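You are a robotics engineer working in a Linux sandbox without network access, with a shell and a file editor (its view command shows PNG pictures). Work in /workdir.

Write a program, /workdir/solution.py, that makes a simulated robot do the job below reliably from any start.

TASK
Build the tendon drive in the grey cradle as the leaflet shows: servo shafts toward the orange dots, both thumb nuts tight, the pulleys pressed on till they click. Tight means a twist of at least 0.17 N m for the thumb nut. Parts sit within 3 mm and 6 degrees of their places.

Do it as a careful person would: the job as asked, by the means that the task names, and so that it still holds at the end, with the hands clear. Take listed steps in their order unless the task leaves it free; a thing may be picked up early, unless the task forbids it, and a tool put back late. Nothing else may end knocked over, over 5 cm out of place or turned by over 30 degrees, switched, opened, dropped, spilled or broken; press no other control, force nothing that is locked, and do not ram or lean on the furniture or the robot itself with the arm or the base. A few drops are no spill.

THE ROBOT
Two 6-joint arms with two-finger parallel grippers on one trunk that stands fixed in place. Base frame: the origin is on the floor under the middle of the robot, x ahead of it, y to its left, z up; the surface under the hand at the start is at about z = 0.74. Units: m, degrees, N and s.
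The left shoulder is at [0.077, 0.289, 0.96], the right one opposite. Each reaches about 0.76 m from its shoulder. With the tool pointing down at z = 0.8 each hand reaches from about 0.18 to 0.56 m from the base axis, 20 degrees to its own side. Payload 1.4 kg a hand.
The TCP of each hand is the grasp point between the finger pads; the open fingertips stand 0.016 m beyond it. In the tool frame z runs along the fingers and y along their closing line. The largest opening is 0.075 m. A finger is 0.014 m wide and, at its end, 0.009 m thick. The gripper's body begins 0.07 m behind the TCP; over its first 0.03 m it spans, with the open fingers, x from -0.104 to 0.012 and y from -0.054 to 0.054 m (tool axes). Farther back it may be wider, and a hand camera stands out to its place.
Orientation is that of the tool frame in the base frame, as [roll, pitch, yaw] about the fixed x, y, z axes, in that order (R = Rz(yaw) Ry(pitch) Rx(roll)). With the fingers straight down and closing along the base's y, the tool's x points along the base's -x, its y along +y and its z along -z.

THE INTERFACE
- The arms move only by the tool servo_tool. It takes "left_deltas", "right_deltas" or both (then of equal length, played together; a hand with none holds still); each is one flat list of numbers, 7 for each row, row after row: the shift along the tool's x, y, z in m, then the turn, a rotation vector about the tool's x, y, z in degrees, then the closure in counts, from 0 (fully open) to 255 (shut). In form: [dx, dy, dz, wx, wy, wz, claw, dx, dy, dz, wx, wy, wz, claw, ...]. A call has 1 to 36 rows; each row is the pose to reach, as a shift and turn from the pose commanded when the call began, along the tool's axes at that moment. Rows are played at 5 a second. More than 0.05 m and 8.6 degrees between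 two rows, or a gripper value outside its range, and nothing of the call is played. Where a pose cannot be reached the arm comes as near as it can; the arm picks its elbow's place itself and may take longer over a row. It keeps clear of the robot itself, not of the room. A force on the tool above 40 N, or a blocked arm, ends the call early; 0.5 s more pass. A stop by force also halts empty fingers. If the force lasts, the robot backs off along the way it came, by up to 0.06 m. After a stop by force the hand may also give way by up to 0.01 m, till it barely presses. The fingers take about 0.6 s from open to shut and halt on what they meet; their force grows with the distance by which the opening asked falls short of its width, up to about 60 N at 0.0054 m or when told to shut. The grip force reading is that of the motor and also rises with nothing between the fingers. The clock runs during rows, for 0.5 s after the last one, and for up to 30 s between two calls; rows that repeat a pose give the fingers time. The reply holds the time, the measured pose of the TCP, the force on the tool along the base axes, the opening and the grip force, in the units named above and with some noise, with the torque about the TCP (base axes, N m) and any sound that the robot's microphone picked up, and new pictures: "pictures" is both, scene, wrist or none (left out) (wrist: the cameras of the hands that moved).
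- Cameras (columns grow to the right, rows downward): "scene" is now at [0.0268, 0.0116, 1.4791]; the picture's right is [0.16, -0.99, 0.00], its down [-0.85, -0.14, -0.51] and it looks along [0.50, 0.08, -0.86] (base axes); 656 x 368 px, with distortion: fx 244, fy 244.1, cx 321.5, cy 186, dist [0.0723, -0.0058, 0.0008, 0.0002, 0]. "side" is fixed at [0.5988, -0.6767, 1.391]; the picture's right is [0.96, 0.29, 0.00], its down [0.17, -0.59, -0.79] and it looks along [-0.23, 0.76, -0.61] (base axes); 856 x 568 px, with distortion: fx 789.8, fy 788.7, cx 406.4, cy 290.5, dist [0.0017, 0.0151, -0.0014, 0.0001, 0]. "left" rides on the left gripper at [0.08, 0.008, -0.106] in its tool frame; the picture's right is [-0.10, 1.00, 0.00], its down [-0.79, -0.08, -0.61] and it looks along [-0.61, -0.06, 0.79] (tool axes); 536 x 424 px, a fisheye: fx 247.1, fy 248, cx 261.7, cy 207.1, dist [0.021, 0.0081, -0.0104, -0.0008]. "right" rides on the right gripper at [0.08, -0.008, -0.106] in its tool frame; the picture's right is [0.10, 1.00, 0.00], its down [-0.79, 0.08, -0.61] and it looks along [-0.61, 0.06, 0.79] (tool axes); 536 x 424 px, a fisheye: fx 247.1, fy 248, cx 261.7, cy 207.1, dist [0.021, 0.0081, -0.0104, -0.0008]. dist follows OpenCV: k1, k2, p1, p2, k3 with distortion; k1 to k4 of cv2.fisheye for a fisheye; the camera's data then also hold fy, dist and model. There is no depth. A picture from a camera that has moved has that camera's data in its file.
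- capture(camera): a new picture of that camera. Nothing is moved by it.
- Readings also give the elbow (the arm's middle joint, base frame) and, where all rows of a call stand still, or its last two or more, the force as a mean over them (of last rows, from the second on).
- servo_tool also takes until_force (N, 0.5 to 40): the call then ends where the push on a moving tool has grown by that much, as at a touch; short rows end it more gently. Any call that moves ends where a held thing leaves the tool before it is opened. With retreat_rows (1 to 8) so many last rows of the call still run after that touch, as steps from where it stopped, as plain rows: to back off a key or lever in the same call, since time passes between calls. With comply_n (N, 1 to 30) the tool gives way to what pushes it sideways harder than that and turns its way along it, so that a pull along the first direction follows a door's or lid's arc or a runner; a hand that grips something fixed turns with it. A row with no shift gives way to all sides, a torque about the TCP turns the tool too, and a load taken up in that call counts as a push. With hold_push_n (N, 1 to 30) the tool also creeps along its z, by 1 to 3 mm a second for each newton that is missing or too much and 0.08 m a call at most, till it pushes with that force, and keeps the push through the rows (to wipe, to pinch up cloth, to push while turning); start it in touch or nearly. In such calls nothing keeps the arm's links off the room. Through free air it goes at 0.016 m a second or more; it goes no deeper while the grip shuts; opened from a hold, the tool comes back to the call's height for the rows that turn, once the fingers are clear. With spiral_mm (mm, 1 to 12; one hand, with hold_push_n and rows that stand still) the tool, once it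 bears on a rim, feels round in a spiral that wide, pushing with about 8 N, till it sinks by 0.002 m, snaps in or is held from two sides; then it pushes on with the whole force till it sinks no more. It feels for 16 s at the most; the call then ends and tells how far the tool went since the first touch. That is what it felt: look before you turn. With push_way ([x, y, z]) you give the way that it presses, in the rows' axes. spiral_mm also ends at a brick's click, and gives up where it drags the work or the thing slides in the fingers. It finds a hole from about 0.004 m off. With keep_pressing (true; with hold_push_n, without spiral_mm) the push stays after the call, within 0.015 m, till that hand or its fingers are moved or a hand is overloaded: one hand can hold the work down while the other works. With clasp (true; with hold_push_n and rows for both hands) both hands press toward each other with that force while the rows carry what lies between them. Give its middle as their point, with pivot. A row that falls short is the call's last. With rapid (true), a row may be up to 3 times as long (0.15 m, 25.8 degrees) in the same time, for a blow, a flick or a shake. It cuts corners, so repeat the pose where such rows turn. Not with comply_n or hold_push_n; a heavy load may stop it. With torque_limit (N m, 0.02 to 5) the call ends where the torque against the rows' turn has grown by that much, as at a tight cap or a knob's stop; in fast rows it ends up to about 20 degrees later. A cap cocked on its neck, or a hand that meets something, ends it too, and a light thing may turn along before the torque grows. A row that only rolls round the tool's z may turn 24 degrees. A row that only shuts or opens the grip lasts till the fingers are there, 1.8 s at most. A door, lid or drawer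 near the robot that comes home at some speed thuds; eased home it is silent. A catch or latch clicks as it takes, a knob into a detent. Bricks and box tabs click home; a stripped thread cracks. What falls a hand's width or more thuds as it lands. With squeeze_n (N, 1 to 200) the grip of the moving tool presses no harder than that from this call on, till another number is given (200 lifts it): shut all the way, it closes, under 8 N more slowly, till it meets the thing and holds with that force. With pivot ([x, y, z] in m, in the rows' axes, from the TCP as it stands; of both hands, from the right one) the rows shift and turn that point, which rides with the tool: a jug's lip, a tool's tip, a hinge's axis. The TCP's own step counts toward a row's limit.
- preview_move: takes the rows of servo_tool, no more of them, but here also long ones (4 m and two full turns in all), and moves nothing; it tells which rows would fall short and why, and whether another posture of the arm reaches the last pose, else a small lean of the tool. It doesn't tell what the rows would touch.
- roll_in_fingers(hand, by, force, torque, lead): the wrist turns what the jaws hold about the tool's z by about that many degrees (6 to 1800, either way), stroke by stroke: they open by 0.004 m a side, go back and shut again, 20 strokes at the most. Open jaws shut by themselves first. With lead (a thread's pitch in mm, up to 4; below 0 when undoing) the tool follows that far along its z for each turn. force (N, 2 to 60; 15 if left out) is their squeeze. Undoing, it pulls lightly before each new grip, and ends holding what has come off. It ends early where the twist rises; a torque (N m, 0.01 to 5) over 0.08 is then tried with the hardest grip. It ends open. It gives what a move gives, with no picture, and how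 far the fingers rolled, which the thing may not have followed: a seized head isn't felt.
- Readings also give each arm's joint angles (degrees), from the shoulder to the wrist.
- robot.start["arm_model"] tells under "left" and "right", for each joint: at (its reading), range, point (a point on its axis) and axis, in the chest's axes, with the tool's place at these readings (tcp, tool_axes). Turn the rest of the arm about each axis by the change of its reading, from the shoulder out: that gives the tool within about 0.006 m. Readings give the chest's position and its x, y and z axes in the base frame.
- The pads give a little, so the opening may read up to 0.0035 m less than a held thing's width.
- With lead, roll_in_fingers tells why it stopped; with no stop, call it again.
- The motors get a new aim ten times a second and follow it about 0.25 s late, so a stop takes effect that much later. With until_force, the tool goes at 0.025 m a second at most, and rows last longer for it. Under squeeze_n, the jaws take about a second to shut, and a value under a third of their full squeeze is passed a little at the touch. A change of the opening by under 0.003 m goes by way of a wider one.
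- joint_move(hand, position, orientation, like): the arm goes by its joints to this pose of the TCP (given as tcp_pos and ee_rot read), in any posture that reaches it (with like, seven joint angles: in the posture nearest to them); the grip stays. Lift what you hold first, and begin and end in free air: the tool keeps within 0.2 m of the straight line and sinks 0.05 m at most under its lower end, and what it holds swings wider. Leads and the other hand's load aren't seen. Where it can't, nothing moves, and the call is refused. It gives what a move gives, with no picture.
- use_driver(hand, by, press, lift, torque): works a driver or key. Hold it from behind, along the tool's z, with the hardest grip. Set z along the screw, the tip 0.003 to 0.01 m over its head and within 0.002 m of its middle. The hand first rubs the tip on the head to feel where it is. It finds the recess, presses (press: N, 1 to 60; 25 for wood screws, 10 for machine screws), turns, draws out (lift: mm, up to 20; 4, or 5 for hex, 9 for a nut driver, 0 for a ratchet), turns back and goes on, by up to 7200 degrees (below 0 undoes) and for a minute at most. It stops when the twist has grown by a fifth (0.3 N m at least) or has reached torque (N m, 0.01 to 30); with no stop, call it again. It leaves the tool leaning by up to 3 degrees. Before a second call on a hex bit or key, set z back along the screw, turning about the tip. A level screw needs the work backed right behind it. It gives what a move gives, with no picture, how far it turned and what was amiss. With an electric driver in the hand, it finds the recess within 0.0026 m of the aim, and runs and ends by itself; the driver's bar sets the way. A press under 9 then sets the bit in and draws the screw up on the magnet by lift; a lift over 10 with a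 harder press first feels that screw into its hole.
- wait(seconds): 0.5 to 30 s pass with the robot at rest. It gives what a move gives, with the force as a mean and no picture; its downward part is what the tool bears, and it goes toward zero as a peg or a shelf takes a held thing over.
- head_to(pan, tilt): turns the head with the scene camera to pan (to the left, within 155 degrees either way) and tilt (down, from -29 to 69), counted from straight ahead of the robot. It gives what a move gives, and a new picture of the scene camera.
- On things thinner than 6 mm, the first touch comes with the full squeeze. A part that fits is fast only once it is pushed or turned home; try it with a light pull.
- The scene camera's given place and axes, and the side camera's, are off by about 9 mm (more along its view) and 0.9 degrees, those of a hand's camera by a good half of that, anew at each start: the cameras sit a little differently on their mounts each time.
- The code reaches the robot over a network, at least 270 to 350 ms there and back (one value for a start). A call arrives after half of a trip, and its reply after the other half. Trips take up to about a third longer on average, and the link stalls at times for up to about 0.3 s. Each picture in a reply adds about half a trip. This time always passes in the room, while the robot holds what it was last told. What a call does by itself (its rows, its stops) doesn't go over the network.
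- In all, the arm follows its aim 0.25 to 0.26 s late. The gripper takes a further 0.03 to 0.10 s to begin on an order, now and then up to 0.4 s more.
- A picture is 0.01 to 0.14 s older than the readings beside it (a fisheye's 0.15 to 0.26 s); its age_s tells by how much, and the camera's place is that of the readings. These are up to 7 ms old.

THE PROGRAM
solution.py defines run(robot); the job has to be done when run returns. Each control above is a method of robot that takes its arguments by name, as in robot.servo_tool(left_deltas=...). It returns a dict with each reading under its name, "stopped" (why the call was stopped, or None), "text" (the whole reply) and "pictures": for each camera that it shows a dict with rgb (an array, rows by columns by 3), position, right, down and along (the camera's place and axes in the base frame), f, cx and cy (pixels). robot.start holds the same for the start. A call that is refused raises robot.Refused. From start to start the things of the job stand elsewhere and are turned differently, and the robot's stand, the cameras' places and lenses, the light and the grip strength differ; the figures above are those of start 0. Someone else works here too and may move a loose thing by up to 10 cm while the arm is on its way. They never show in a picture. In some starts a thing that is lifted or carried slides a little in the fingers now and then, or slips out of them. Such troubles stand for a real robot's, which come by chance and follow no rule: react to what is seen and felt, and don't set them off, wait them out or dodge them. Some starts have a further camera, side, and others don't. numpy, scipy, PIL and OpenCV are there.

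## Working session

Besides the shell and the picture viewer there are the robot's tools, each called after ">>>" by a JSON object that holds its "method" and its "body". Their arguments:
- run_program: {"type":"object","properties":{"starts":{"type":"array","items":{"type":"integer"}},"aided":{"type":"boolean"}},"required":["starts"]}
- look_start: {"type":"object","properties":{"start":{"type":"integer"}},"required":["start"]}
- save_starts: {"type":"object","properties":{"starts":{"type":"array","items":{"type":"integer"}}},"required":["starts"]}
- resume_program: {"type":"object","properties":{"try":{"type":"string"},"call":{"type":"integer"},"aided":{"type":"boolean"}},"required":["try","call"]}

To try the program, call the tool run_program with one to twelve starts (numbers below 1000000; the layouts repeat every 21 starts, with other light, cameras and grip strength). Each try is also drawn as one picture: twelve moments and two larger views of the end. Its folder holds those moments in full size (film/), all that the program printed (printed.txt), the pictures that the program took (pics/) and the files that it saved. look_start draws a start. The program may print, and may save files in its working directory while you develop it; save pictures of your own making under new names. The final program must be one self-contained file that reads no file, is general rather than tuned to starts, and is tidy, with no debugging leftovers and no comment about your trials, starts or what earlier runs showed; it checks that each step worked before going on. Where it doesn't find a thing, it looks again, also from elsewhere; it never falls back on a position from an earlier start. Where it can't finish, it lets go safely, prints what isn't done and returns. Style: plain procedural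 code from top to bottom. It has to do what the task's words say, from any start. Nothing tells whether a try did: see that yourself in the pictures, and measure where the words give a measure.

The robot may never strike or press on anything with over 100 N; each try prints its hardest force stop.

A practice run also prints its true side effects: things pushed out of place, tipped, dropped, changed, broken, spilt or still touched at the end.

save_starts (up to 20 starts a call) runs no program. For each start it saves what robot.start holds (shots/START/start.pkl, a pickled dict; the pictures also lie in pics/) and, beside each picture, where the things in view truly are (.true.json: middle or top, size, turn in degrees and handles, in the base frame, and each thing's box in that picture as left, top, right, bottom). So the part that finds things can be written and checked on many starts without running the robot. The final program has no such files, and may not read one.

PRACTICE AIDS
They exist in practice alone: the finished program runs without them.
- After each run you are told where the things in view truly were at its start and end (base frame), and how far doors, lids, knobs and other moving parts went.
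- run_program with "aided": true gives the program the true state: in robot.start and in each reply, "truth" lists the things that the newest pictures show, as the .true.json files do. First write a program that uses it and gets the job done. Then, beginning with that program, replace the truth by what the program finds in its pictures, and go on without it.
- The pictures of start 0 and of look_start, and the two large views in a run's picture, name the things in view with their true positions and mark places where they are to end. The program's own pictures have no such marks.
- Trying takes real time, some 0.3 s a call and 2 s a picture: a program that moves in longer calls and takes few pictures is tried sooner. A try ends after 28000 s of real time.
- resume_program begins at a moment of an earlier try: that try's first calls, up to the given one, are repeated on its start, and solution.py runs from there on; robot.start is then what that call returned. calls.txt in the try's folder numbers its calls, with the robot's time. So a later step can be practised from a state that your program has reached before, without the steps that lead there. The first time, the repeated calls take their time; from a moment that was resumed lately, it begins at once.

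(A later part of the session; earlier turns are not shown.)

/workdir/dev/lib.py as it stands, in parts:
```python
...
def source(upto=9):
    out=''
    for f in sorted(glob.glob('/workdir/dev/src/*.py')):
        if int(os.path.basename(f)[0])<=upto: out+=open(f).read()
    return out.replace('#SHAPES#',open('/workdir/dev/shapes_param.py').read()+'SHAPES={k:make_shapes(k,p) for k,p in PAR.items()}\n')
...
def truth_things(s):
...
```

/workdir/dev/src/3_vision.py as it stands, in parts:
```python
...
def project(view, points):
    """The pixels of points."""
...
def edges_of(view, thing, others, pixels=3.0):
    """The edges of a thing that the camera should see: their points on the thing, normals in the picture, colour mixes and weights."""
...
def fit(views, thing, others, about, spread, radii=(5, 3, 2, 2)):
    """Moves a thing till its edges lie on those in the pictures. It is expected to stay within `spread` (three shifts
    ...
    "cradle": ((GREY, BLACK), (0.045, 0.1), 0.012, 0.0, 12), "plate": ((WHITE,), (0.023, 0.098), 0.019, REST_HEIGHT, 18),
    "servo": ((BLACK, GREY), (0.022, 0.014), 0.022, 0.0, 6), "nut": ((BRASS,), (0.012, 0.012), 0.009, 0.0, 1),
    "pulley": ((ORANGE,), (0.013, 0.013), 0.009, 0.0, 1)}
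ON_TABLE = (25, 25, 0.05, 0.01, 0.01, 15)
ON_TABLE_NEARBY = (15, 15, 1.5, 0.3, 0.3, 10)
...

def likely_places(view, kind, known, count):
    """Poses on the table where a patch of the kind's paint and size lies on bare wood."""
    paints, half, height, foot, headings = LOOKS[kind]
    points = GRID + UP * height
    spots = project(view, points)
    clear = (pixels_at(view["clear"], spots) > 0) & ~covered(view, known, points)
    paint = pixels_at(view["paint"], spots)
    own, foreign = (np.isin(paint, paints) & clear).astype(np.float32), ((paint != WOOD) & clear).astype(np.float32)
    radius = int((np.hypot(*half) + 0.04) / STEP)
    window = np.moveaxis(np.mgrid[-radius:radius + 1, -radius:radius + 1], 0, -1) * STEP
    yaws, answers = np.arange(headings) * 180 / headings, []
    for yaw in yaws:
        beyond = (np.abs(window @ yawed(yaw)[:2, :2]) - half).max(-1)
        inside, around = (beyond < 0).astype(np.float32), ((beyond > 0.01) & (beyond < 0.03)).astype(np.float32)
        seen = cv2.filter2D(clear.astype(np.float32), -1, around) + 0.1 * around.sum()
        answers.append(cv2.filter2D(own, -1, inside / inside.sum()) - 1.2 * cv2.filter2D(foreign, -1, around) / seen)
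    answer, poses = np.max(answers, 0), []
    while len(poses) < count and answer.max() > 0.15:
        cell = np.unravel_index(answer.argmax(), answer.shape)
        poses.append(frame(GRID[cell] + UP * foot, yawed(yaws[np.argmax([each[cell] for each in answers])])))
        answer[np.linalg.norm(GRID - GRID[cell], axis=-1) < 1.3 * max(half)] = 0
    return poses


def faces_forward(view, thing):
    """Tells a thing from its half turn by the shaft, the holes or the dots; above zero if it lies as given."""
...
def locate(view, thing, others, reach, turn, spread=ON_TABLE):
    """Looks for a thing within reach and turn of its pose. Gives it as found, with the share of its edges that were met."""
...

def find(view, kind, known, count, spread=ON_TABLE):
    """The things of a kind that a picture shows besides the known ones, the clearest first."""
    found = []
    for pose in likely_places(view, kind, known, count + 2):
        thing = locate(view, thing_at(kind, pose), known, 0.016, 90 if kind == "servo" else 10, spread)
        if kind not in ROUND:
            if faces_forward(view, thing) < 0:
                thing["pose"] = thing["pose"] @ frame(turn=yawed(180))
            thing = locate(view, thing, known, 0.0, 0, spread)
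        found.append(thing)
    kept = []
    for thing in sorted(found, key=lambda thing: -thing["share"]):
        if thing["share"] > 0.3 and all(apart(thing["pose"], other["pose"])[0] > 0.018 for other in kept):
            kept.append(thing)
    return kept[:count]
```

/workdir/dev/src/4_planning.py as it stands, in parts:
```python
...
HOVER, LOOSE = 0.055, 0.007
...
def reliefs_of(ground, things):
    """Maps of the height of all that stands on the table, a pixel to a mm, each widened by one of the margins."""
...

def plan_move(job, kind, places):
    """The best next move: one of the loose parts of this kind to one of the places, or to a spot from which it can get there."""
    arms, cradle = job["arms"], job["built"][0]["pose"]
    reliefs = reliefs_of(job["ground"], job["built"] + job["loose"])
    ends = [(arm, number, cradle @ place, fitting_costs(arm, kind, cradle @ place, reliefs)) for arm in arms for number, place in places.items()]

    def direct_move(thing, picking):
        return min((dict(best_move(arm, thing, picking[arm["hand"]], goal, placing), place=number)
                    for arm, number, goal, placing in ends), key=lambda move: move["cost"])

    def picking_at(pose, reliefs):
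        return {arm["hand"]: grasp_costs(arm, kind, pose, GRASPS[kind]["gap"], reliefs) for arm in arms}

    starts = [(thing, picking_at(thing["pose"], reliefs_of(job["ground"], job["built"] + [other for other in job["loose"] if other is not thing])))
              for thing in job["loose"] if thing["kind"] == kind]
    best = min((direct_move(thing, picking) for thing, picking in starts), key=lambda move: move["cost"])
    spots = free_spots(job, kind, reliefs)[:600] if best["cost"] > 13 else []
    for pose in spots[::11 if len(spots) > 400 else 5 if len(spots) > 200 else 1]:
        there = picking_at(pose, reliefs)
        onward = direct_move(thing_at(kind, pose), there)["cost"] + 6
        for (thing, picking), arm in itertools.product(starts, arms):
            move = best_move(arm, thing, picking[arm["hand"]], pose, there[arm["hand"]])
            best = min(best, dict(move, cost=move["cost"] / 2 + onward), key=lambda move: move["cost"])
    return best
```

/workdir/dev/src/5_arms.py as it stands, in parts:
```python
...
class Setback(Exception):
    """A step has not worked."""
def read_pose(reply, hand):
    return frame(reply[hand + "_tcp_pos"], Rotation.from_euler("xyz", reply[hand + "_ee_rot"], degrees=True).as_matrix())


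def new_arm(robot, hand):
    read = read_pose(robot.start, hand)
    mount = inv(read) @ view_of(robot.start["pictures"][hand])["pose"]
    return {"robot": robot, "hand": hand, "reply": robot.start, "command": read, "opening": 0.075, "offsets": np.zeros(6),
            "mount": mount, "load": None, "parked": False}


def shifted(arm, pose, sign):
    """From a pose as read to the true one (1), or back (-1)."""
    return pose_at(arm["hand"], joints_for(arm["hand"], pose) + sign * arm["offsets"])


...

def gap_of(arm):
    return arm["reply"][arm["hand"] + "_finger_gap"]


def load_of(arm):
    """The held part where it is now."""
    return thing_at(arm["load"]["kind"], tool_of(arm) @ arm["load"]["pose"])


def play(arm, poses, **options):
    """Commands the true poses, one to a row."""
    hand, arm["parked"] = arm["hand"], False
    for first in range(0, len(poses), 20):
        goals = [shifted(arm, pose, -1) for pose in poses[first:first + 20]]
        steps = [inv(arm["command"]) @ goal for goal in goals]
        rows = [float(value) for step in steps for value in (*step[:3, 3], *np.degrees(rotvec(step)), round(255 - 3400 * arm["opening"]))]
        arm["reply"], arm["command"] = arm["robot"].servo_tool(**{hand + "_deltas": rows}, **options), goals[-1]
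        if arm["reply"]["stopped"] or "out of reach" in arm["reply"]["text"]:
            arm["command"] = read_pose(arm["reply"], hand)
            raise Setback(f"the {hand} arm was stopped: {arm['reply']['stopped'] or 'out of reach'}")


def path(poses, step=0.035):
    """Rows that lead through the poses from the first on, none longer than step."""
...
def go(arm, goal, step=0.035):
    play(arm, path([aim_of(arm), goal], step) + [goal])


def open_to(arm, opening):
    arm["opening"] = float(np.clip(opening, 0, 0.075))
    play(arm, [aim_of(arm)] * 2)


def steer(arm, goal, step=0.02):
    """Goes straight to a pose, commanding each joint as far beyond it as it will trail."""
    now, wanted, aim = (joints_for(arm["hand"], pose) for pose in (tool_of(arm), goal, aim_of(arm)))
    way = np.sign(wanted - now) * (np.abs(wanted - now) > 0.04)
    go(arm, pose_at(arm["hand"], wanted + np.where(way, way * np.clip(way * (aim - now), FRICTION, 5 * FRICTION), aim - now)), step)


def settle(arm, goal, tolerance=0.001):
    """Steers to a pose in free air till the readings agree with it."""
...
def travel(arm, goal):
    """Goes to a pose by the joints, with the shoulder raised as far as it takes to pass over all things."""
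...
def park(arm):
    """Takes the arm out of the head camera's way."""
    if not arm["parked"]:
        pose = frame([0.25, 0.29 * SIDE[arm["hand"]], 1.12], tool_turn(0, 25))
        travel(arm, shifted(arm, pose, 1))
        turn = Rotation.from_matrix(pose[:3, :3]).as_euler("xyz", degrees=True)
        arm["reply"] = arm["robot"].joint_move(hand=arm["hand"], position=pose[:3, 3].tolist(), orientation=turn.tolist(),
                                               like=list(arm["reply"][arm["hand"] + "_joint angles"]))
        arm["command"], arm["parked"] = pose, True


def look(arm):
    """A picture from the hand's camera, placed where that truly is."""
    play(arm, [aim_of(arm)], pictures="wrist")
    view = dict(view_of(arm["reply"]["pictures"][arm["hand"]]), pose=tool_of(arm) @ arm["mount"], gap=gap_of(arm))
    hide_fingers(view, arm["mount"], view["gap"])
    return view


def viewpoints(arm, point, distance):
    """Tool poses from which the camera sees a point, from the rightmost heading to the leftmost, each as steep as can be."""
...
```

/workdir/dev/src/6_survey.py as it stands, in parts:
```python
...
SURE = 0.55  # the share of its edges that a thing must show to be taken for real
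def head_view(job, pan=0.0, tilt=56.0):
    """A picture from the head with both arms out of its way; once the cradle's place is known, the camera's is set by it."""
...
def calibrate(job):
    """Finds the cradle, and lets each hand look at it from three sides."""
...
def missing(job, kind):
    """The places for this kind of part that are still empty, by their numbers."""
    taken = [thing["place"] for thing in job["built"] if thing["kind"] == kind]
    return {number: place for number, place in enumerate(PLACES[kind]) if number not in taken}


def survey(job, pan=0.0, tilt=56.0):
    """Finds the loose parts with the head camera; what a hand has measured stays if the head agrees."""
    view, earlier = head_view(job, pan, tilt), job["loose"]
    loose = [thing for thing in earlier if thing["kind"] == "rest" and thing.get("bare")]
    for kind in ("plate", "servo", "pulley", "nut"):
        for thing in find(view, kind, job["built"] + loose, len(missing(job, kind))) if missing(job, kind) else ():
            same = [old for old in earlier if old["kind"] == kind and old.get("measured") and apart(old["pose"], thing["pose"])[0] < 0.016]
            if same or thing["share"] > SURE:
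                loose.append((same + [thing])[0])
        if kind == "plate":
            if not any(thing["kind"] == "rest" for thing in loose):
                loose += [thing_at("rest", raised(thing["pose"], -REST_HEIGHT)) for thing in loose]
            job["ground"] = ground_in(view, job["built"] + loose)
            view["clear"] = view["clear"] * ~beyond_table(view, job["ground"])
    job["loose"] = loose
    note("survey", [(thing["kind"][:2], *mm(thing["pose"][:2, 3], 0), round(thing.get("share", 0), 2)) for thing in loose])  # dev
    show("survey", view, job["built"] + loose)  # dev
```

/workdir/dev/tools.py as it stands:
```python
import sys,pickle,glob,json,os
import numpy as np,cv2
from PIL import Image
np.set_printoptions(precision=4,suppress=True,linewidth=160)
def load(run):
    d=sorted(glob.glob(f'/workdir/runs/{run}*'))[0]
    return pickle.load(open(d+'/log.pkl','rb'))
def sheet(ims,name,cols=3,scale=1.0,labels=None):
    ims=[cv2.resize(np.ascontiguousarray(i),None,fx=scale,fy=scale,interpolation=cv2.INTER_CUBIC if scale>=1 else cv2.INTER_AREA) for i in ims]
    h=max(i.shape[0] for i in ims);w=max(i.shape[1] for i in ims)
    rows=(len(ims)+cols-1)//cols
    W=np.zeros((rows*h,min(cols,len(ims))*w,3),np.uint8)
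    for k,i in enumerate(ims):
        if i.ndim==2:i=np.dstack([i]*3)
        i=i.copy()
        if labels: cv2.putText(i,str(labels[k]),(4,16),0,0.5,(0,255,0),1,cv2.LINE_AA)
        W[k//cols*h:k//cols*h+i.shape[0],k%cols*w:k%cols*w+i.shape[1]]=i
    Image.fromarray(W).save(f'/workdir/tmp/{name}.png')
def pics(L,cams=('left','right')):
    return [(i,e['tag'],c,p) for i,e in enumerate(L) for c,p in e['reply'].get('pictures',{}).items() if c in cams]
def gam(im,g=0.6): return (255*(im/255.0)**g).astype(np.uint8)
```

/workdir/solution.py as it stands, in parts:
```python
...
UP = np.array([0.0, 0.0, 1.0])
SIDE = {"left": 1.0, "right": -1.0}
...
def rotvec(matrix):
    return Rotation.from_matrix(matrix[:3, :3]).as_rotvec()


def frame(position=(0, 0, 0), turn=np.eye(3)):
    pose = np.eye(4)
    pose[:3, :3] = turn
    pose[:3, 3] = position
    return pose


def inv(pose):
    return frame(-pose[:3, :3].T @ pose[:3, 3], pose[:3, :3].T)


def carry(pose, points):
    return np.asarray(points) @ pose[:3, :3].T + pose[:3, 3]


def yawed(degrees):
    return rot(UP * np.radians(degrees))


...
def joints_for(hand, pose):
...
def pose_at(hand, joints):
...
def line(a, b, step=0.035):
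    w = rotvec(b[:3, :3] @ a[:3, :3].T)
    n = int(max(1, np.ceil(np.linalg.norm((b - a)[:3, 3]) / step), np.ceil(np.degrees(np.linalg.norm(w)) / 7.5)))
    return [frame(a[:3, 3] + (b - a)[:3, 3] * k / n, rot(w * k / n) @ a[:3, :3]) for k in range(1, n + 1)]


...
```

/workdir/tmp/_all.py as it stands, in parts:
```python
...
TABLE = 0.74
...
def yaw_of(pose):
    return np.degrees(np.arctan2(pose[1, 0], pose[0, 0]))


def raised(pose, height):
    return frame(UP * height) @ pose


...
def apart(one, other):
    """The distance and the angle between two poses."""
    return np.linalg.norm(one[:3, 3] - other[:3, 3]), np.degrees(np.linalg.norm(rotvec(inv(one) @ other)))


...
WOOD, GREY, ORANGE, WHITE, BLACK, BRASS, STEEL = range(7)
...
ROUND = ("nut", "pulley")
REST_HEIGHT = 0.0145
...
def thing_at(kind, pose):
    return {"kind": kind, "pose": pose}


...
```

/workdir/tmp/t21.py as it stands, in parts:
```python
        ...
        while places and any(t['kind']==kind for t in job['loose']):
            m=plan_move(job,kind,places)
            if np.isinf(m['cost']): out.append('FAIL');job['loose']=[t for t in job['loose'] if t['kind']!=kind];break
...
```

```bash
cd /workdir; python3 - <<'E'
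p='/workdir/dev/src/3_vision.py';s=open(p).read()
s=s.replace('def likely_places(view, kind, known, count):','def likely_places(view, kind, known, count, bare):')
s=s.replace('    answer, poses = np.max(answers, 0), []','    answer, poses = np.max(answers, 0) * bare, []')
s=s.replace('"nut": ((BRASS,), ','"nut": ((BRASS, WHITE), ')
old=s[s.index('def find(view, kind'):]
new='''def recognize(view, thing, others, reach, spread):
    """Like locate, for a thing of which it isn't known which end is which."""
    found = locate(view, thing, others, reach, 90 if thing["kind"] == "servo" else 10, spread)
    if thing["kind"] not in ROUND and faces_forward(view, found) < 0:
        found["pose"] = found["pose"] @ frame(turn=yawed(180))
    return locate(view, found, [other for other in others if other is not thing], 0.0, 0, spread)


def find(view, kind, known, count, bare=1.0, spread=ON_TABLE):
    """The things of a kind that a picture shows on the bare table besides the known ones, the clearest first."""
    found = [recognize(view, thing_at(kind, pose), known, 0.016, spread) for pose in likely_places(view, kind, known, count + 2, bare)]
    kept = []
    for thing in sorted(found, key=lambda thing: -thing["share"]):
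        if all(apart(thing["pose"], other["pose"])[0] > 0.018 for other in kept):
            kept.append(thing)
    return kept[:count]
'''
s=s.replace(old,new)
open(p,'w').write(s)

p='/workdir/dev/src/5_arms.py';s=open(p).read()
old=s[s.index('def shifted('):s.index('def gap_of(')]
new='''def as_true(arm, read):
    return arm["trim"] @ pose_at(arm["hand"], joints_for(arm["hand"], read) + arm["offsets"])


def as_read(arm, true):
    return pose_at(arm["hand"], joints_for(arm["hand"], inv(arm["trim"]) @ true) - arm["offsets"])


def tool_of(arm):
    return as_true(arm, read_pose(arm["reply"], arm["hand"]))


def aim_of(arm):
    return as_true(arm, arm["command"])


'''
s=s.replace(old,new).replace('shifted(arm, pose, -1)','as_read(arm, pose)').replace('        travel(arm, shifted(arm, pose, 1))','        arm["trim"] = np.eye(4)\n        travel(arm, as_true(arm, pose))')
s=s.replace('"mount": mount, "load"','"trim": np.eye(4), "mount": mount, "load"')
open(p,'w').write(s)
p='/workdir/dev/src/6_survey.py';s=open(p).read()
s=s.replace('''            view["clear"] = view["clear"] * ~beyond_table(view, job["ground"])
''','''            bare = job["ground"] == 0
''').replace('len(missing(job, kind))) if','len(missing(job, kind)), bare) if').replace('''    view, earlier = head_view(job, pan, tilt), job["loose"]''','''    view, earlier, bare = head_view(job, pan, tilt), job["loose"], 1.0''')
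s=s.replace('apart(old["pose"], thing["pose"])[0] < 0.016','np.linalg.norm((old["pose"] - thing["pose"])[:2, 3]) < 0.016')
open(p,'w').write(s)
E
cat > dev/src/7_handling.py <<'E'


# ---------------------------------------------------------------- taking and putting parts

PADS = frame([0, 0, 0.008])
IN_FINGERS = (1.5, 0.4, 1.5, 0.7, 2, 0.7)


def replace(job, old, new):
    job["loose"] = [thing for thing in job["loose"] if thing is not old] + ([new] if new else [])


def inspect(job, move):
    """Measures the part of a move and its neighbours with the hand's camera. Gives the picture and the part."""
    arm, thing = move["arm"], move["thing"]
    for other in job["arms"]:
        if other is not arm:
            park(other)
    grasp = thing["pose"] @ move["spin"] @ move["grasp"]
    arm["opening"] = 0.06
    travel(arm, min(viewpoints(arm, thing["pose"][:3, 3] + 0.015 * UP, 0.1), key=lambda pose: apart(pose, grasp)[1]))
    view = look(arm)
    found = recognize(view, thing, job["built"] + job["loose"], 0.02, ON_TABLE_NEARBY)
    note("  inspect", round(found["share"], 2), mm((found["pose"] - thing["pose"])[:3, 3]), round(apart(found["pose"], thing["pose"])[1]))  # dev
    show("inspect", view, [found], job["built"])  # dev
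    if found["share"] < SURE:
        replace(job, thing, None)
        raise Setback(f"the {thing['kind']} is not where it was")
    found["measured"] = True
    replace(job, thing, found)
    for other in job["loose"]:
        if other["kind"] == "rest" and thing["kind"] == "plate" and not other.get("bare"):
            other["pose"] = raised(found["pose"], -REST_HEIGHT)
        elif other is not found and other["kind"] != "rest" and apart(other["pose"], found["pose"])[0] < 0.13:
            seen = locate(view, other, job["built"] + job["loose"], 0.012, 10, ON_TABLE_NEARBY)
            other.update(seen if seen["share"] > 0.7 else {})
    return view, found


def measure_load(job, arm, view, spread=IN_FINGERS):
    """Fits the held part in a picture, and gives the share of its edges that were met."""
    before = load_of(arm)
    seen = fit([view], before, job["built"] + job["loose"], tool_of(arm) @ PADS, spread, (8, 5, 3, 2, 2))
    change = inv(tool_of(arm) @ PADS) @ seen["pose"] @ inv(before["pose"]) @ tool_of(arm) @ PADS  # dev
    note("    load", round(seen["share"], 2), mm(change[:3, 3]), np.round(np.degrees(rotvec(change)), 1), "gap", mm(gap_of(arm)))  # dev
    if seen["share"] > 0.4:
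        arm["load"]["pose"] = inv(tool_of(arm)) @ seen["pose"]
    return seen["share"]


def fetch(job, move, earlier):
    """Takes up the part of a move, of which there is an earlier picture."""
    arm, thing = move["arm"], move["thing"]
    grasp, others = move["spin"] @ move["grasp"], [other for other in job["built"] + job["loose"] if other is not thing]
    arm["opening"] = move["gap"]
    travel(arm, raised(thing["pose"] @ grasp, HOVER))
    view = look(arm)
    found = locate(view, thing, others, 0.008, 0, ON_TABLE_NEARBY)
    if found["share"] < SURE:
        show("lost", view, [found], others)  # dev
        replace(job, thing, None)
        raise Setback(f"the {thing['kind']} is not where it was")
    upright = frame([*found["pose"][:2, 3], foot_height(found)], yawed(yaw_of(found["pose"])))
    found = fit([earlier, view], dict(found, pose=upright), others, upright, ON_TABLE_NEARBY)
    note("  hover", round(found["share"], 2), mm(found["pose"][:3, 3]), mm((found["pose"] - thing["pose"])[:3, 3]), round(yaw_of(found["pose"]), 1))  # dev
    show("hover", view, [found], others)  # dev
    target = found["pose"] @ grasp
    settle(arm, raised(target, 0.025), 0.002)
    settle(arm, target, 0.0012)
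    open_to(arm, 0)
    note("  gripped", mm(gap_of(arm)), mm(move["width"]), arm["reply"][arm["hand"] + "_grip_force"], mm((tool_of(arm) - target)[:3, 3]))  # dev
    replace(job, thing, None)
    if abs(gap_of(arm) - move["width"] + 0.001) > 0.004:
        open_to(arm, move["gap"])
        raise Setback(f"the fingers missed the {thing['kind']}")
    arm["load"] = thing_at(thing["kind"], frame((inv(tool_of(arm)) @ target)[:3, 3] * [1, 0, 1]) @ inv(move["grasp"]))
    arm["load"]["gap"] = gap_of(arm)
    for other in job["loose"]:
        other["bare"] = other.get("bare") or thing["kind"] == "plate"
    go(arm, raised(aim_of(arm), HOVER), 0.015)
    view = look(arm)
    measure_load(job, arm, view)
    show("lifted", view, [load_of(arm)], others)  # dev


def foot_height(thing):
    return TABLE + REST_HEIGHT * (thing["kind"] == "plate" and thing["pose"][2, 3] > TABLE + REST_HEIGHT / 2)


def holding_at(arm, pose):
    """The tool's pose that has the held part at a pose."""
    return pose @ inv(arm["load"]["pose"])


def let_go(arm, opening):
    """Takes the strain off the arm, opens the fingers and lifts them clear."""
    go(arm, tool_of(arm))
    open_to(arm, opening)
    arm["load"] = None
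    go(arm, raised(tool_of(arm), 0.04), 0.015)


def set_down(job, move):
    """Puts the held part on the table."""
    arm = move["arm"]
    travel(arm, raised(holding_at(arm, move["goal"]), HOVER))
    measure_load(job, arm, look(arm))
    steer(arm, holding_at(arm, raised(move["goal"], 0.008)))
    steer(arm, holding_at(arm, raised(move["goal"], -0.005)), 0.005)
    note("  set down", mm((load_of(arm)["pose"] - move["goal"])[:3, 3]))  # dev
    job["loose"].append(dict(thing_at(move["thing"]["kind"], move["goal"]), measured=True))
    let_go(arm, move["gap"])


# ---------------------------------------------------------------- fitting parts in the cradle

ENTRY = {"servo": 0.018, "plate": 0.0165, "nut": 0.012, "pulley": 0.006}  # how high over its place a part first meets the work


def look_at_work(job, arm):
    """A picture of the cradle, by which the arm's readings are trimmed."""
    view, cradle = look(arm), job["built"][0]
    others = job["built"] + job["loose"] + ([load_of(arm)] if arm["load"] else [])
    about = frame([*tool_of(arm)[:2, 3], TABLE + 0.03])
    seen = fit([view], cradle, others, about, (2, 2, 2, 0.5, 0.5, 0.5), (8, 5, 3, 2, 2))
    change = inv(about) @ cradle["pose"] @ inv(seen["pose"]) @ about  # dev
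    note("    work", round(seen["share"], 2), mm(change[:3, 3]), np.round(np.degrees(rotvec(change)), 1))  # dev
    if seen["share"] > 0.4:
        arm["trim"] = cradle["pose"] @ inv(seen["pose"]) @ arm["trim"]
    return dict(view, pose=tool_of(arm) @ arm["mount"])


def miss_of(arm, goal):
    """How far the held part lies from a goal, in the goal's axes."""
    return (inv(goal) @ load_of(arm)["pose"])[:3, 3]


def line_up(job, arm, goal):
    """Brings the held part to a pose over the cradle by the camera."""
    for _ in range(3):
        settle(arm, holding_at(arm, goal), 0.0008)
        view = look_at_work(job, arm)
        measure_load(job, arm, view)
        note("  lined", mm((load_of(arm)["pose"] - goal)[:3, 3]), np.round(np.degrees(rotvec(inv(goal) @ load_of(arm)["pose"])), 1))  # dev
        show("line", view, [load_of(arm), *job["built"]], job["loose"])  # dev
        if np.linalg.norm(miss_of(arm, goal)[:2]) < 0.0008:
            break


def report(arm, goal, tag):  # dev
    note("   ", tag, mm((load_of(arm)["pose"] - goal)[:3, 3]), np.round(np.degrees(rotvec(inv(goal) @ load_of(arm)["pose"])), 1), "F", arm["reply"][arm["hand"] + "_wrist_force"], "T", arm["reply"][arm["hand"] + "_torque"], sound(arm))  # dev


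def insert(job, arm, goal):
    """Lowers the held part into its place, feeling round for the way in."""
    entry = ENTRY[arm["load"]["kind"]]
    travel(arm, raised(holding_at(arm, goal), entry + 0.025))
    measure_load(job, arm, look_at_work(job, arm))
    for attempt in range(3):
        line_up(job, arm, raised(goal, entry + 0.005))
        steer(arm, holding_at(arm, raised(goal, entry - 0.008)), 0.004)
        report(arm, goal, "down")  # dev
        middle = aim_of(arm)
        for radius in (0.003, 0.005):
            if miss_of(arm, goal)[2] > entry - 0.003:
                play(arm, [frame(radius * np.array([np.cos(angle), np.sin(angle), 0])) @ middle for angle in np.radians(range(0, 400, 30))] + [middle])
                report(arm, goal, "felt")  # dev
        if miss_of(arm, goal)[2] < entry - 0.003:
            go(arm, raised(middle, -entry - 0.008), 0.006)
            report(arm, goal, "pushed")  # dev
            view = look_at_work(job, arm)
            measure_load(job, arm, view)
            report(arm, goal, "seen")  # dev
            show("seated", view, [load_of(arm), *job["built"]], job["loose"])  # dev
            return
        view = look_at_work(job, arm)
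        measure_load(job, arm, view)
        report(arm, goal, "stuck")  # dev
        show("stuck", view, [load_of(arm), *job["built"]], job["loose"])  # dev
        go(arm, raised(tool_of(arm), 0.01))
    raise Setback("it does not go in")
E
cat > dev/src/8_run.py <<'E'


# ---------------------------------------------------------------- the job

def move_next(job, kind):
    """Takes one part of a kind to its place, or nearer to it."""
    survey(job)
    move = plan_move(job, kind, missing(job, kind), [thing for thing in job["loose"] if thing["kind"] == kind])
    for _ in range(2):
        tell(move)  # dev
        arm = move["arm"]
        view, thing = inspect(job, move)
        move = plan_move(job, kind, missing(job, kind), [thing])
        if move["arm"] is arm:
            break
    tell(move)  # dev
    fetch(job, move, view)
    if move["place"] is None:
        set_down(job, move)
        return
    checkpoint(job, move, "held")  # dev
    insert(job, move["arm"], move["goal"])
    let_go(move["arm"], move["width"] + LOOSE)
    job["built"].append(dict(thing_at(kind, move["goal"]), place=move["place"]))


def run(robot):
    job = {"robot": robot, "arms": [new_arm(robot, hand) for hand in SIDE], "built": [], "loose": []}
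    calibrate(job)
    for kind in ("servo", "plate"):
        checkpoint(job, None, kind)  # dev
        for _ in range(7):
            if missing(job, kind):
                move_next(job, kind)
    for arm in job["arms"]:
        park(arm)
    checkpoint(job, None, "end")  # dev
E
python3 - <<'E'
p='/workdir/dev/src/4_planning.py';s=open(p).read()
s=s.replace('def plan_move(job, kind, places):','def plan_move(job, kind, places, things):').replace('one of the loose parts of this kind','one of the things, all of a kind,').replace('''              for thing in job["loose"] if thing["kind"] == kind]''','''              for thing in things]''')
open(p,'w').write(s)
p='/workdir/tmp/t21.py';s=open(p).read()
s=s.replace("plan_move(job,kind,places)","plan_move(job,kind,places,[t for t in job['loose'] if t['kind']==kind])")
open(p,'w').write(s)
E
cat > dev/devtail.py <<'E'


# ================================================================ development only
import pickle, time, traceback
DEV = {"calls": 0, "shown": 0, "time": 0.0, "log": [], "notes": open("notes.txt", "w")}
np.set_printoptions(suppress=True, linewidth=200, legacy="1.25")


def mm(value, digits=1):
    return np.round(np.asarray(value) * 1e3, digits)


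def note(*words):
    print("%d %.0fs" % (DEV["calls"], DEV["time"]), *words, file=DEV["notes"], flush=True)


def sound(arm):
    return [line for line in arm["reply"]["text"].split("\n") if not any(line.startswith(key) for key in ("time_s", "left_", "right_", "chest", "head"))]


def tell(move):
    g = move["grasp"]
    note("MOVE", move["thing"]["kind"], mm(move["thing"]["pose"][:2, 3], 0), round(yaw_of(move["thing"]["pose"])), move["arm"]["hand"], "tilt", round(np.degrees(np.arcsin(-g[2, 0]))),
         "width", mm(move["width"]), "->", move["place"], mm(move["goal"][:2, 3], 0), round(yaw_of(move["goal"])), "cost", round(move["cost"], 1))


def show(tag, view, things, others=()):
    scale = 2
    image = cv2.resize((255 * (np.clip(view["rgb"] * 0.85, 0, 255) / 255) ** 0.7).astype(np.uint8), None, fx=scale, fy=scale, interpolation=cv2.INTER_CUBIC)
    for thing in things:
        own, _, _, weight = edges_of(view, thing, list(things) + list(others), 3.0)
        for (u, v), w in zip((project(view, carry(thing["pose"], own)) + 0.5) * scale - 0.5, weight):
            cv2.circle(image, (int(u * 16), int(v * 16)), 10, (0, 255, 0) if w > 0.9 else (0, 160, 255), -1, cv2.LINE_AA, 4)
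    name = "v%03d_%s" % (DEV["calls"], tag)
    cv2.imwrite(name + ".jpg", image[..., ::-1], [cv2.IMWRITE_JPEG_QUALITY, 88])
    slim = {key: value for key, value in view.items() if key in ("pose", "lens", "gap")}
    DEV["log"].append({"show": name, "view": slim, "picture": DEV["picture"], "things": pickle.loads(pickle.dumps(list(things))), "others": pickle.loads(pickle.dumps(list(others))),
                       "arms": {arm["hand"]: pickle.loads(pickle.dumps({key: arm[key] for key in ("mount", "offsets", "trim", "load")})) for arm in DEV.get("arms", ())}})


def checkpoint(job, move, tag):
    note("CHECKPOINT", tag)
    robot = job["robot"]
    for holder in (job, *job["arms"]):
        holder["robot"] = None
    for arm in job["arms"]:
        arm["reply"] = dict(arm["reply"], pictures={})
    pickle.dump((job, move), open("state%03d.pkl" % DEV["calls"], "wb"))
    for holder in (job, *job["arms"]):
        holder["robot"] = robot


def restore(robot, name):
    job, move = pickle.loads(name) if isinstance(name, bytes) else pickle.load(open(name, "rb"))
    for holder in (job, *job["arms"]):
        holder["robot"] = robot
    DEV["arms"] = job["arms"]
    return job, move


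class Logged:
    def __init__(self, robot):
        self.robot, self.start, self.Refused = robot, robot.start, robot.Refused

    def __getattr__(self, name):
        def call(**words):
            reply = getattr(self.robot, name)(**words)
            DEV["calls"] += 1
            DEV["time"] = reply.get("time_s", DEV["time"])
            for camera, picture in reply.get("pictures", {}).items():
                DEV["picture"] = dict(picture, rgb=cv2.imencode(".png", picture["rgb"])[1])
            DEV["log"].append({"call": DEV["calls"], "name": name, "words": words, "reply": dict(reply, pictures={})})
            return reply
        return call


real_run, real_new_arm = run, new_arm


def new_arm(robot, hand):
    arm = real_new_arm(robot, hand)
    DEV.setdefault("arms", []).append(arm)
    return arm


def run(robot):
    began = time.time()
    try:
        real_run(Logged(robot))
    except Exception:
        note(traceback.format_exc())
        print(traceback.format_exc()[-600:])
    finally:
        pickle.dump(DEV["log"], open("log.pkl", "wb"))
        print("calls", DEV["calls"], "sim", DEV["time"], "real", round(time.time() - began), "cpu", round(time.process_time()))
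E
cat > dev/build.py <<'E'
import sys,glob,re
src=''.join(open(f).read() for f in sorted(glob.glob('/workdir/dev/src/*.py')))
if len(sys.argv)>1 and sys.argv[1]=='final':
    src=''.join(l for l in src.splitlines(True) if not l.rstrip().endswith('# dev'))
    src=re.sub(r'\n{4,}','\n\n\n',src)
else:
    for extra in sys.argv[1:]: src+='\n\n'+open(extra).read()
    src+=open('/workdir/dev/devtail.py').read()
open('/workdir/solution.py','w').write(src)
compile(src,'solution.py','exec')
E
python3 dev/build.py; python3 tmp/t21.py 0 4 8 > tmp/o1.txt & python3 tmp/t21.py 2 9 16  > tmp/o2.txt; wait; cat tmp/o1.txt tmp/o2.txt
cat > tmp/t24.py <<'E'
import sys;sys.path.insert(0,'/workdir/dev')
from lib import *
note=lambda *a:print(*a);show=lambda *a:None;mm=lambda v,d=1:np.round(np.asarray(v)*1e3,d).tolist()
ims=[]
for s in (0,6,10,13,17,19):
    p=pics(load(f'005_start{s}'),('scene',))[1][3]
    class R:
        def head_to(self,**k): return {'pictures':{'scene':p}}
    job=dict(robot=R(),arms=[],built=truth_things(s)[:1],loose=[]);t=time.time()
    survey(job);print(time.time()-t)
    ims.append((np.clip(reliefs_of(job['ground'],job['built']+job['loose'])[0]*2500,0,200)+50*(cv2.resize(job['ground'],None,fx=4,fy=4,interpolation=0)>0)).astype(np.uint8)[::-1,::-1])
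sheet(ims,'a',cols=3,scale=0.4)
E
python3 tmp/t24.py
```

```text
0 | se L5(1) L-0(6) L20(7) | pl L*45/19(17) L10/20(7) | nu R-0(2) R20(6) | pu R-0(3) R20(5) R*40(12) L10(3) 13s
4 | se L5(1) L-0(8) R*-0(13) L10(7) | pl L*45/0(17) L10/20(7) | nu L-0(2) R*40(12) R10(3) | pu R20(4) R25(5) R*52(12) L-0(2) 19s
8 | se L25(3) L20(7) L30(8) | pl R*45/-19(17) L-20/0(8) | nu L15(5) L*54(17) R15(5) | pu L20(4) R20(4) R30(6) 9s
2 | se R5(1) L-0(6) L*15(13) R-0(6) | pl L*35/19(18) L10/20(7) | nu R15(5) L*35(11) L-0(2) | pu R-0(2) L-0(2) R15(4) 15s
9 | se L5(2) L10(3) L*40(14) L5(6) | pl L*45/19(17) L10/20(7) | nu R10(3) L30(7) | pu L10(3) R20(4) L*52(13) L-0(2) 14s
16 | se L15(2) L10(7) L*35e(17) L20(7) | pl R*45/-19(17) L10/20(8) | nu R5(3) R*52(13) L5(3) | pu R-0(2) L-0(2) R10(3) 11sTraceback (most recent call last):
  File "/workdir/tmp/t24.py", line 10, in <module>
    survey(job);print(time.time()-t)
    ~~~~~~^^^^^
  File "/workdir/tmp/_all.py", line 916, in survey
    note("survey", [(thing["kind"][:2], *mm(thing["pose"][:2, 3], 0), round(thing.get("share", 0), 2)) for thing in loose])  # dev
    ^^^^
NameError: name 'note' is not defined. Did you mean: 'None'?
```

View /workdir/tmp/a.png

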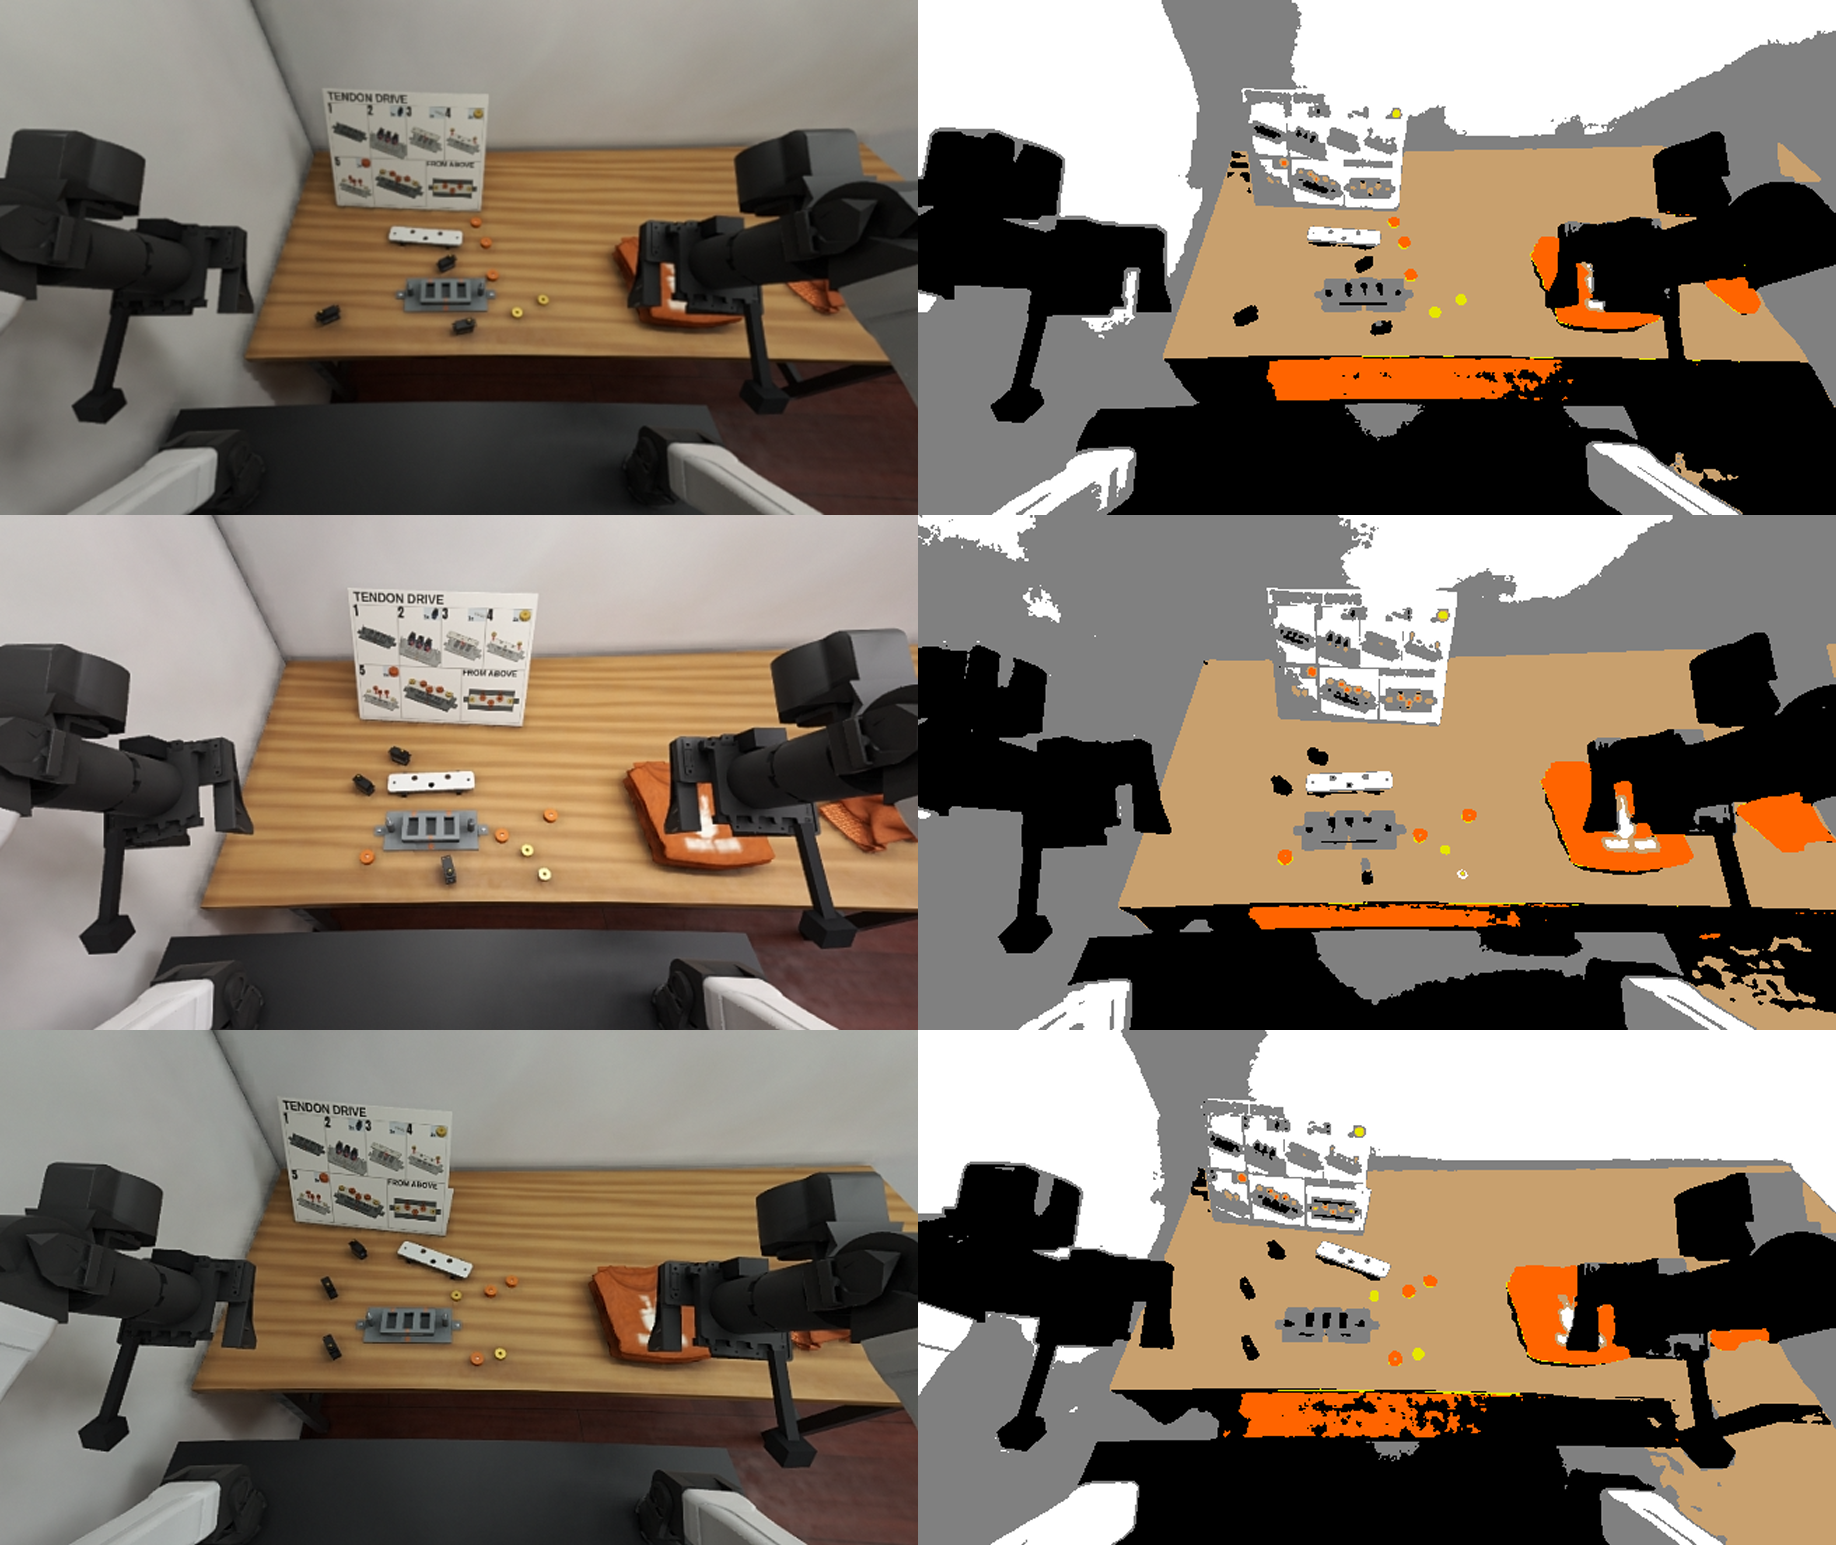

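```bash
cd /workdir; cat >> dev/lib.py <<'E'
note=lambda *a:print(*a)
show=lambda *a:None
mm=lambda v,d=1:np.round(np.asarray(v)*1e3,d).tolist()
E
python3 tmp/t24.py
```

```text
survey [('pl', 608.0, 54.0, np.float64(0.97)), ('re', 608.0, 54.0, 0), ('se', 515.0, -1.0, np.float64(0.81)), ('se', 375.0, 267.0, np.float64(0.74)), ('se', 344.0, -41.0, np.float64(0.72)), ('pu', 593.0, -109.0, np.float64(1.0)), ('pu', 486.0, -118.0, np.float64(1.0)), ('pu', 665.0, -84.0, np.float64(0.91)), ('nu', 417.0, -232.0, np.float64(1.0)), ('nu', 383.0, -167.0, np.float64(0.97))]
3.4128761291503906
survey [('pl', 568.0, 200.0, np.float64(0.97)), ('re', 568.0, 200.0, 0), ('se', 399.0, 374.0, np.float64(0.85)), ('se', 309.0, 329.0, np.float64(0.77)), ('pu', 589.0, 52.0, np.float64(0.91)), ('pu', 317.0, 12.0, np.float64(0.76)), ('pu', 460.0, -52.0, np.float64(0.7)), ('nu', 613.0, -92.0, np.float64(1.0)), ('nu', 309.0, -47.0, np.float64(0.95))]
3.2655839920043945
survey [('pl', 550.0, 146.0, np.float64(0.97)), ('re', 550.0, 146.0, 0), ('se', 307.0, 194.0, np.float64(0.91)), ('se', 355.0, 152.0, np.float64(0.91)), ('se', 460.0, 330.0, np.float64(0.78)), ('pu', 408.0, -137.0, np.float64(1.0)), ('pu', 372.0, 247.0, np.float64(0.9)), ('pu', 341.0, 33.0, np.float64(0.73)), ('nu', 503.0, -8.0, np.float64(1.0)), ('nu', 384.0, -80.0, np.float64(0.98))]
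3.994988203048706
survey [('pl', 501.0, 52.0, np.float64(0.97)), ('re', 501.0, 52.0, 0), ('se', 571.0, 128.0, np.float64(0.83)), ('se', 288.0, 14.0, np.float64(0.79)), ('se', 490.0, 203.0, np.float64(0.74)), ('pu', 323.0, 179.0, np.float64(1.0)), ('pu', 369.0, -100.0, np.float64(0.9)), ('pu', 415.0, -210.0, np.float64(0.82)), ('nu', 283.0, -175.0, np.float64(0.98)), ('nu', 333.0, -147.0, np.float64(0.98))]
3.5832033157348633
survey [('pl', 618.0, 48.0, np.float64(0.97)), ('re', 618.0, 48.0, 0), ('se', 524.0, 292.0, np.float64(0.9)), ('se', 378.0, 261.0, np.float64(0.84)), ('se', 643.0, 243.0, np.float64(0.8)), ('pu', 557.0, -144.0, np.float64(1.0)), ('pu', 526.0, -90.0, np.float64(1.0)), ('pu', 352.0, -52.0, np.float64(1.0)), ('nu', 512.0, -8.0, np.float64(1.0)), ('nu', 363.0, -102.0, np.float64(1.0))]
3.451146364212036
survey [('pl', 501.0, -71.0, np.float64(0.96)), ('re', 501.0, -71.0, 0), ('se', 507.0, 191.0, np.float64(0.79)), ('se', 483.0, 259.0, np.float64(0.79)), ('se', 337.0, 238.0, np.float64(0.65)), ('pu', 403.0, -144.0, np.float64(1.0)), ('pu', 308.0, 170.0, np.float64(0.96)), ('pu', 277.0, 47.0, np.float64(0.72)), ('nu', 335.0, -88.0, np.float64(1.0)), ('nu', 489.0, 111.0, np.float64(0.91))]
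3.4950194358825684
```

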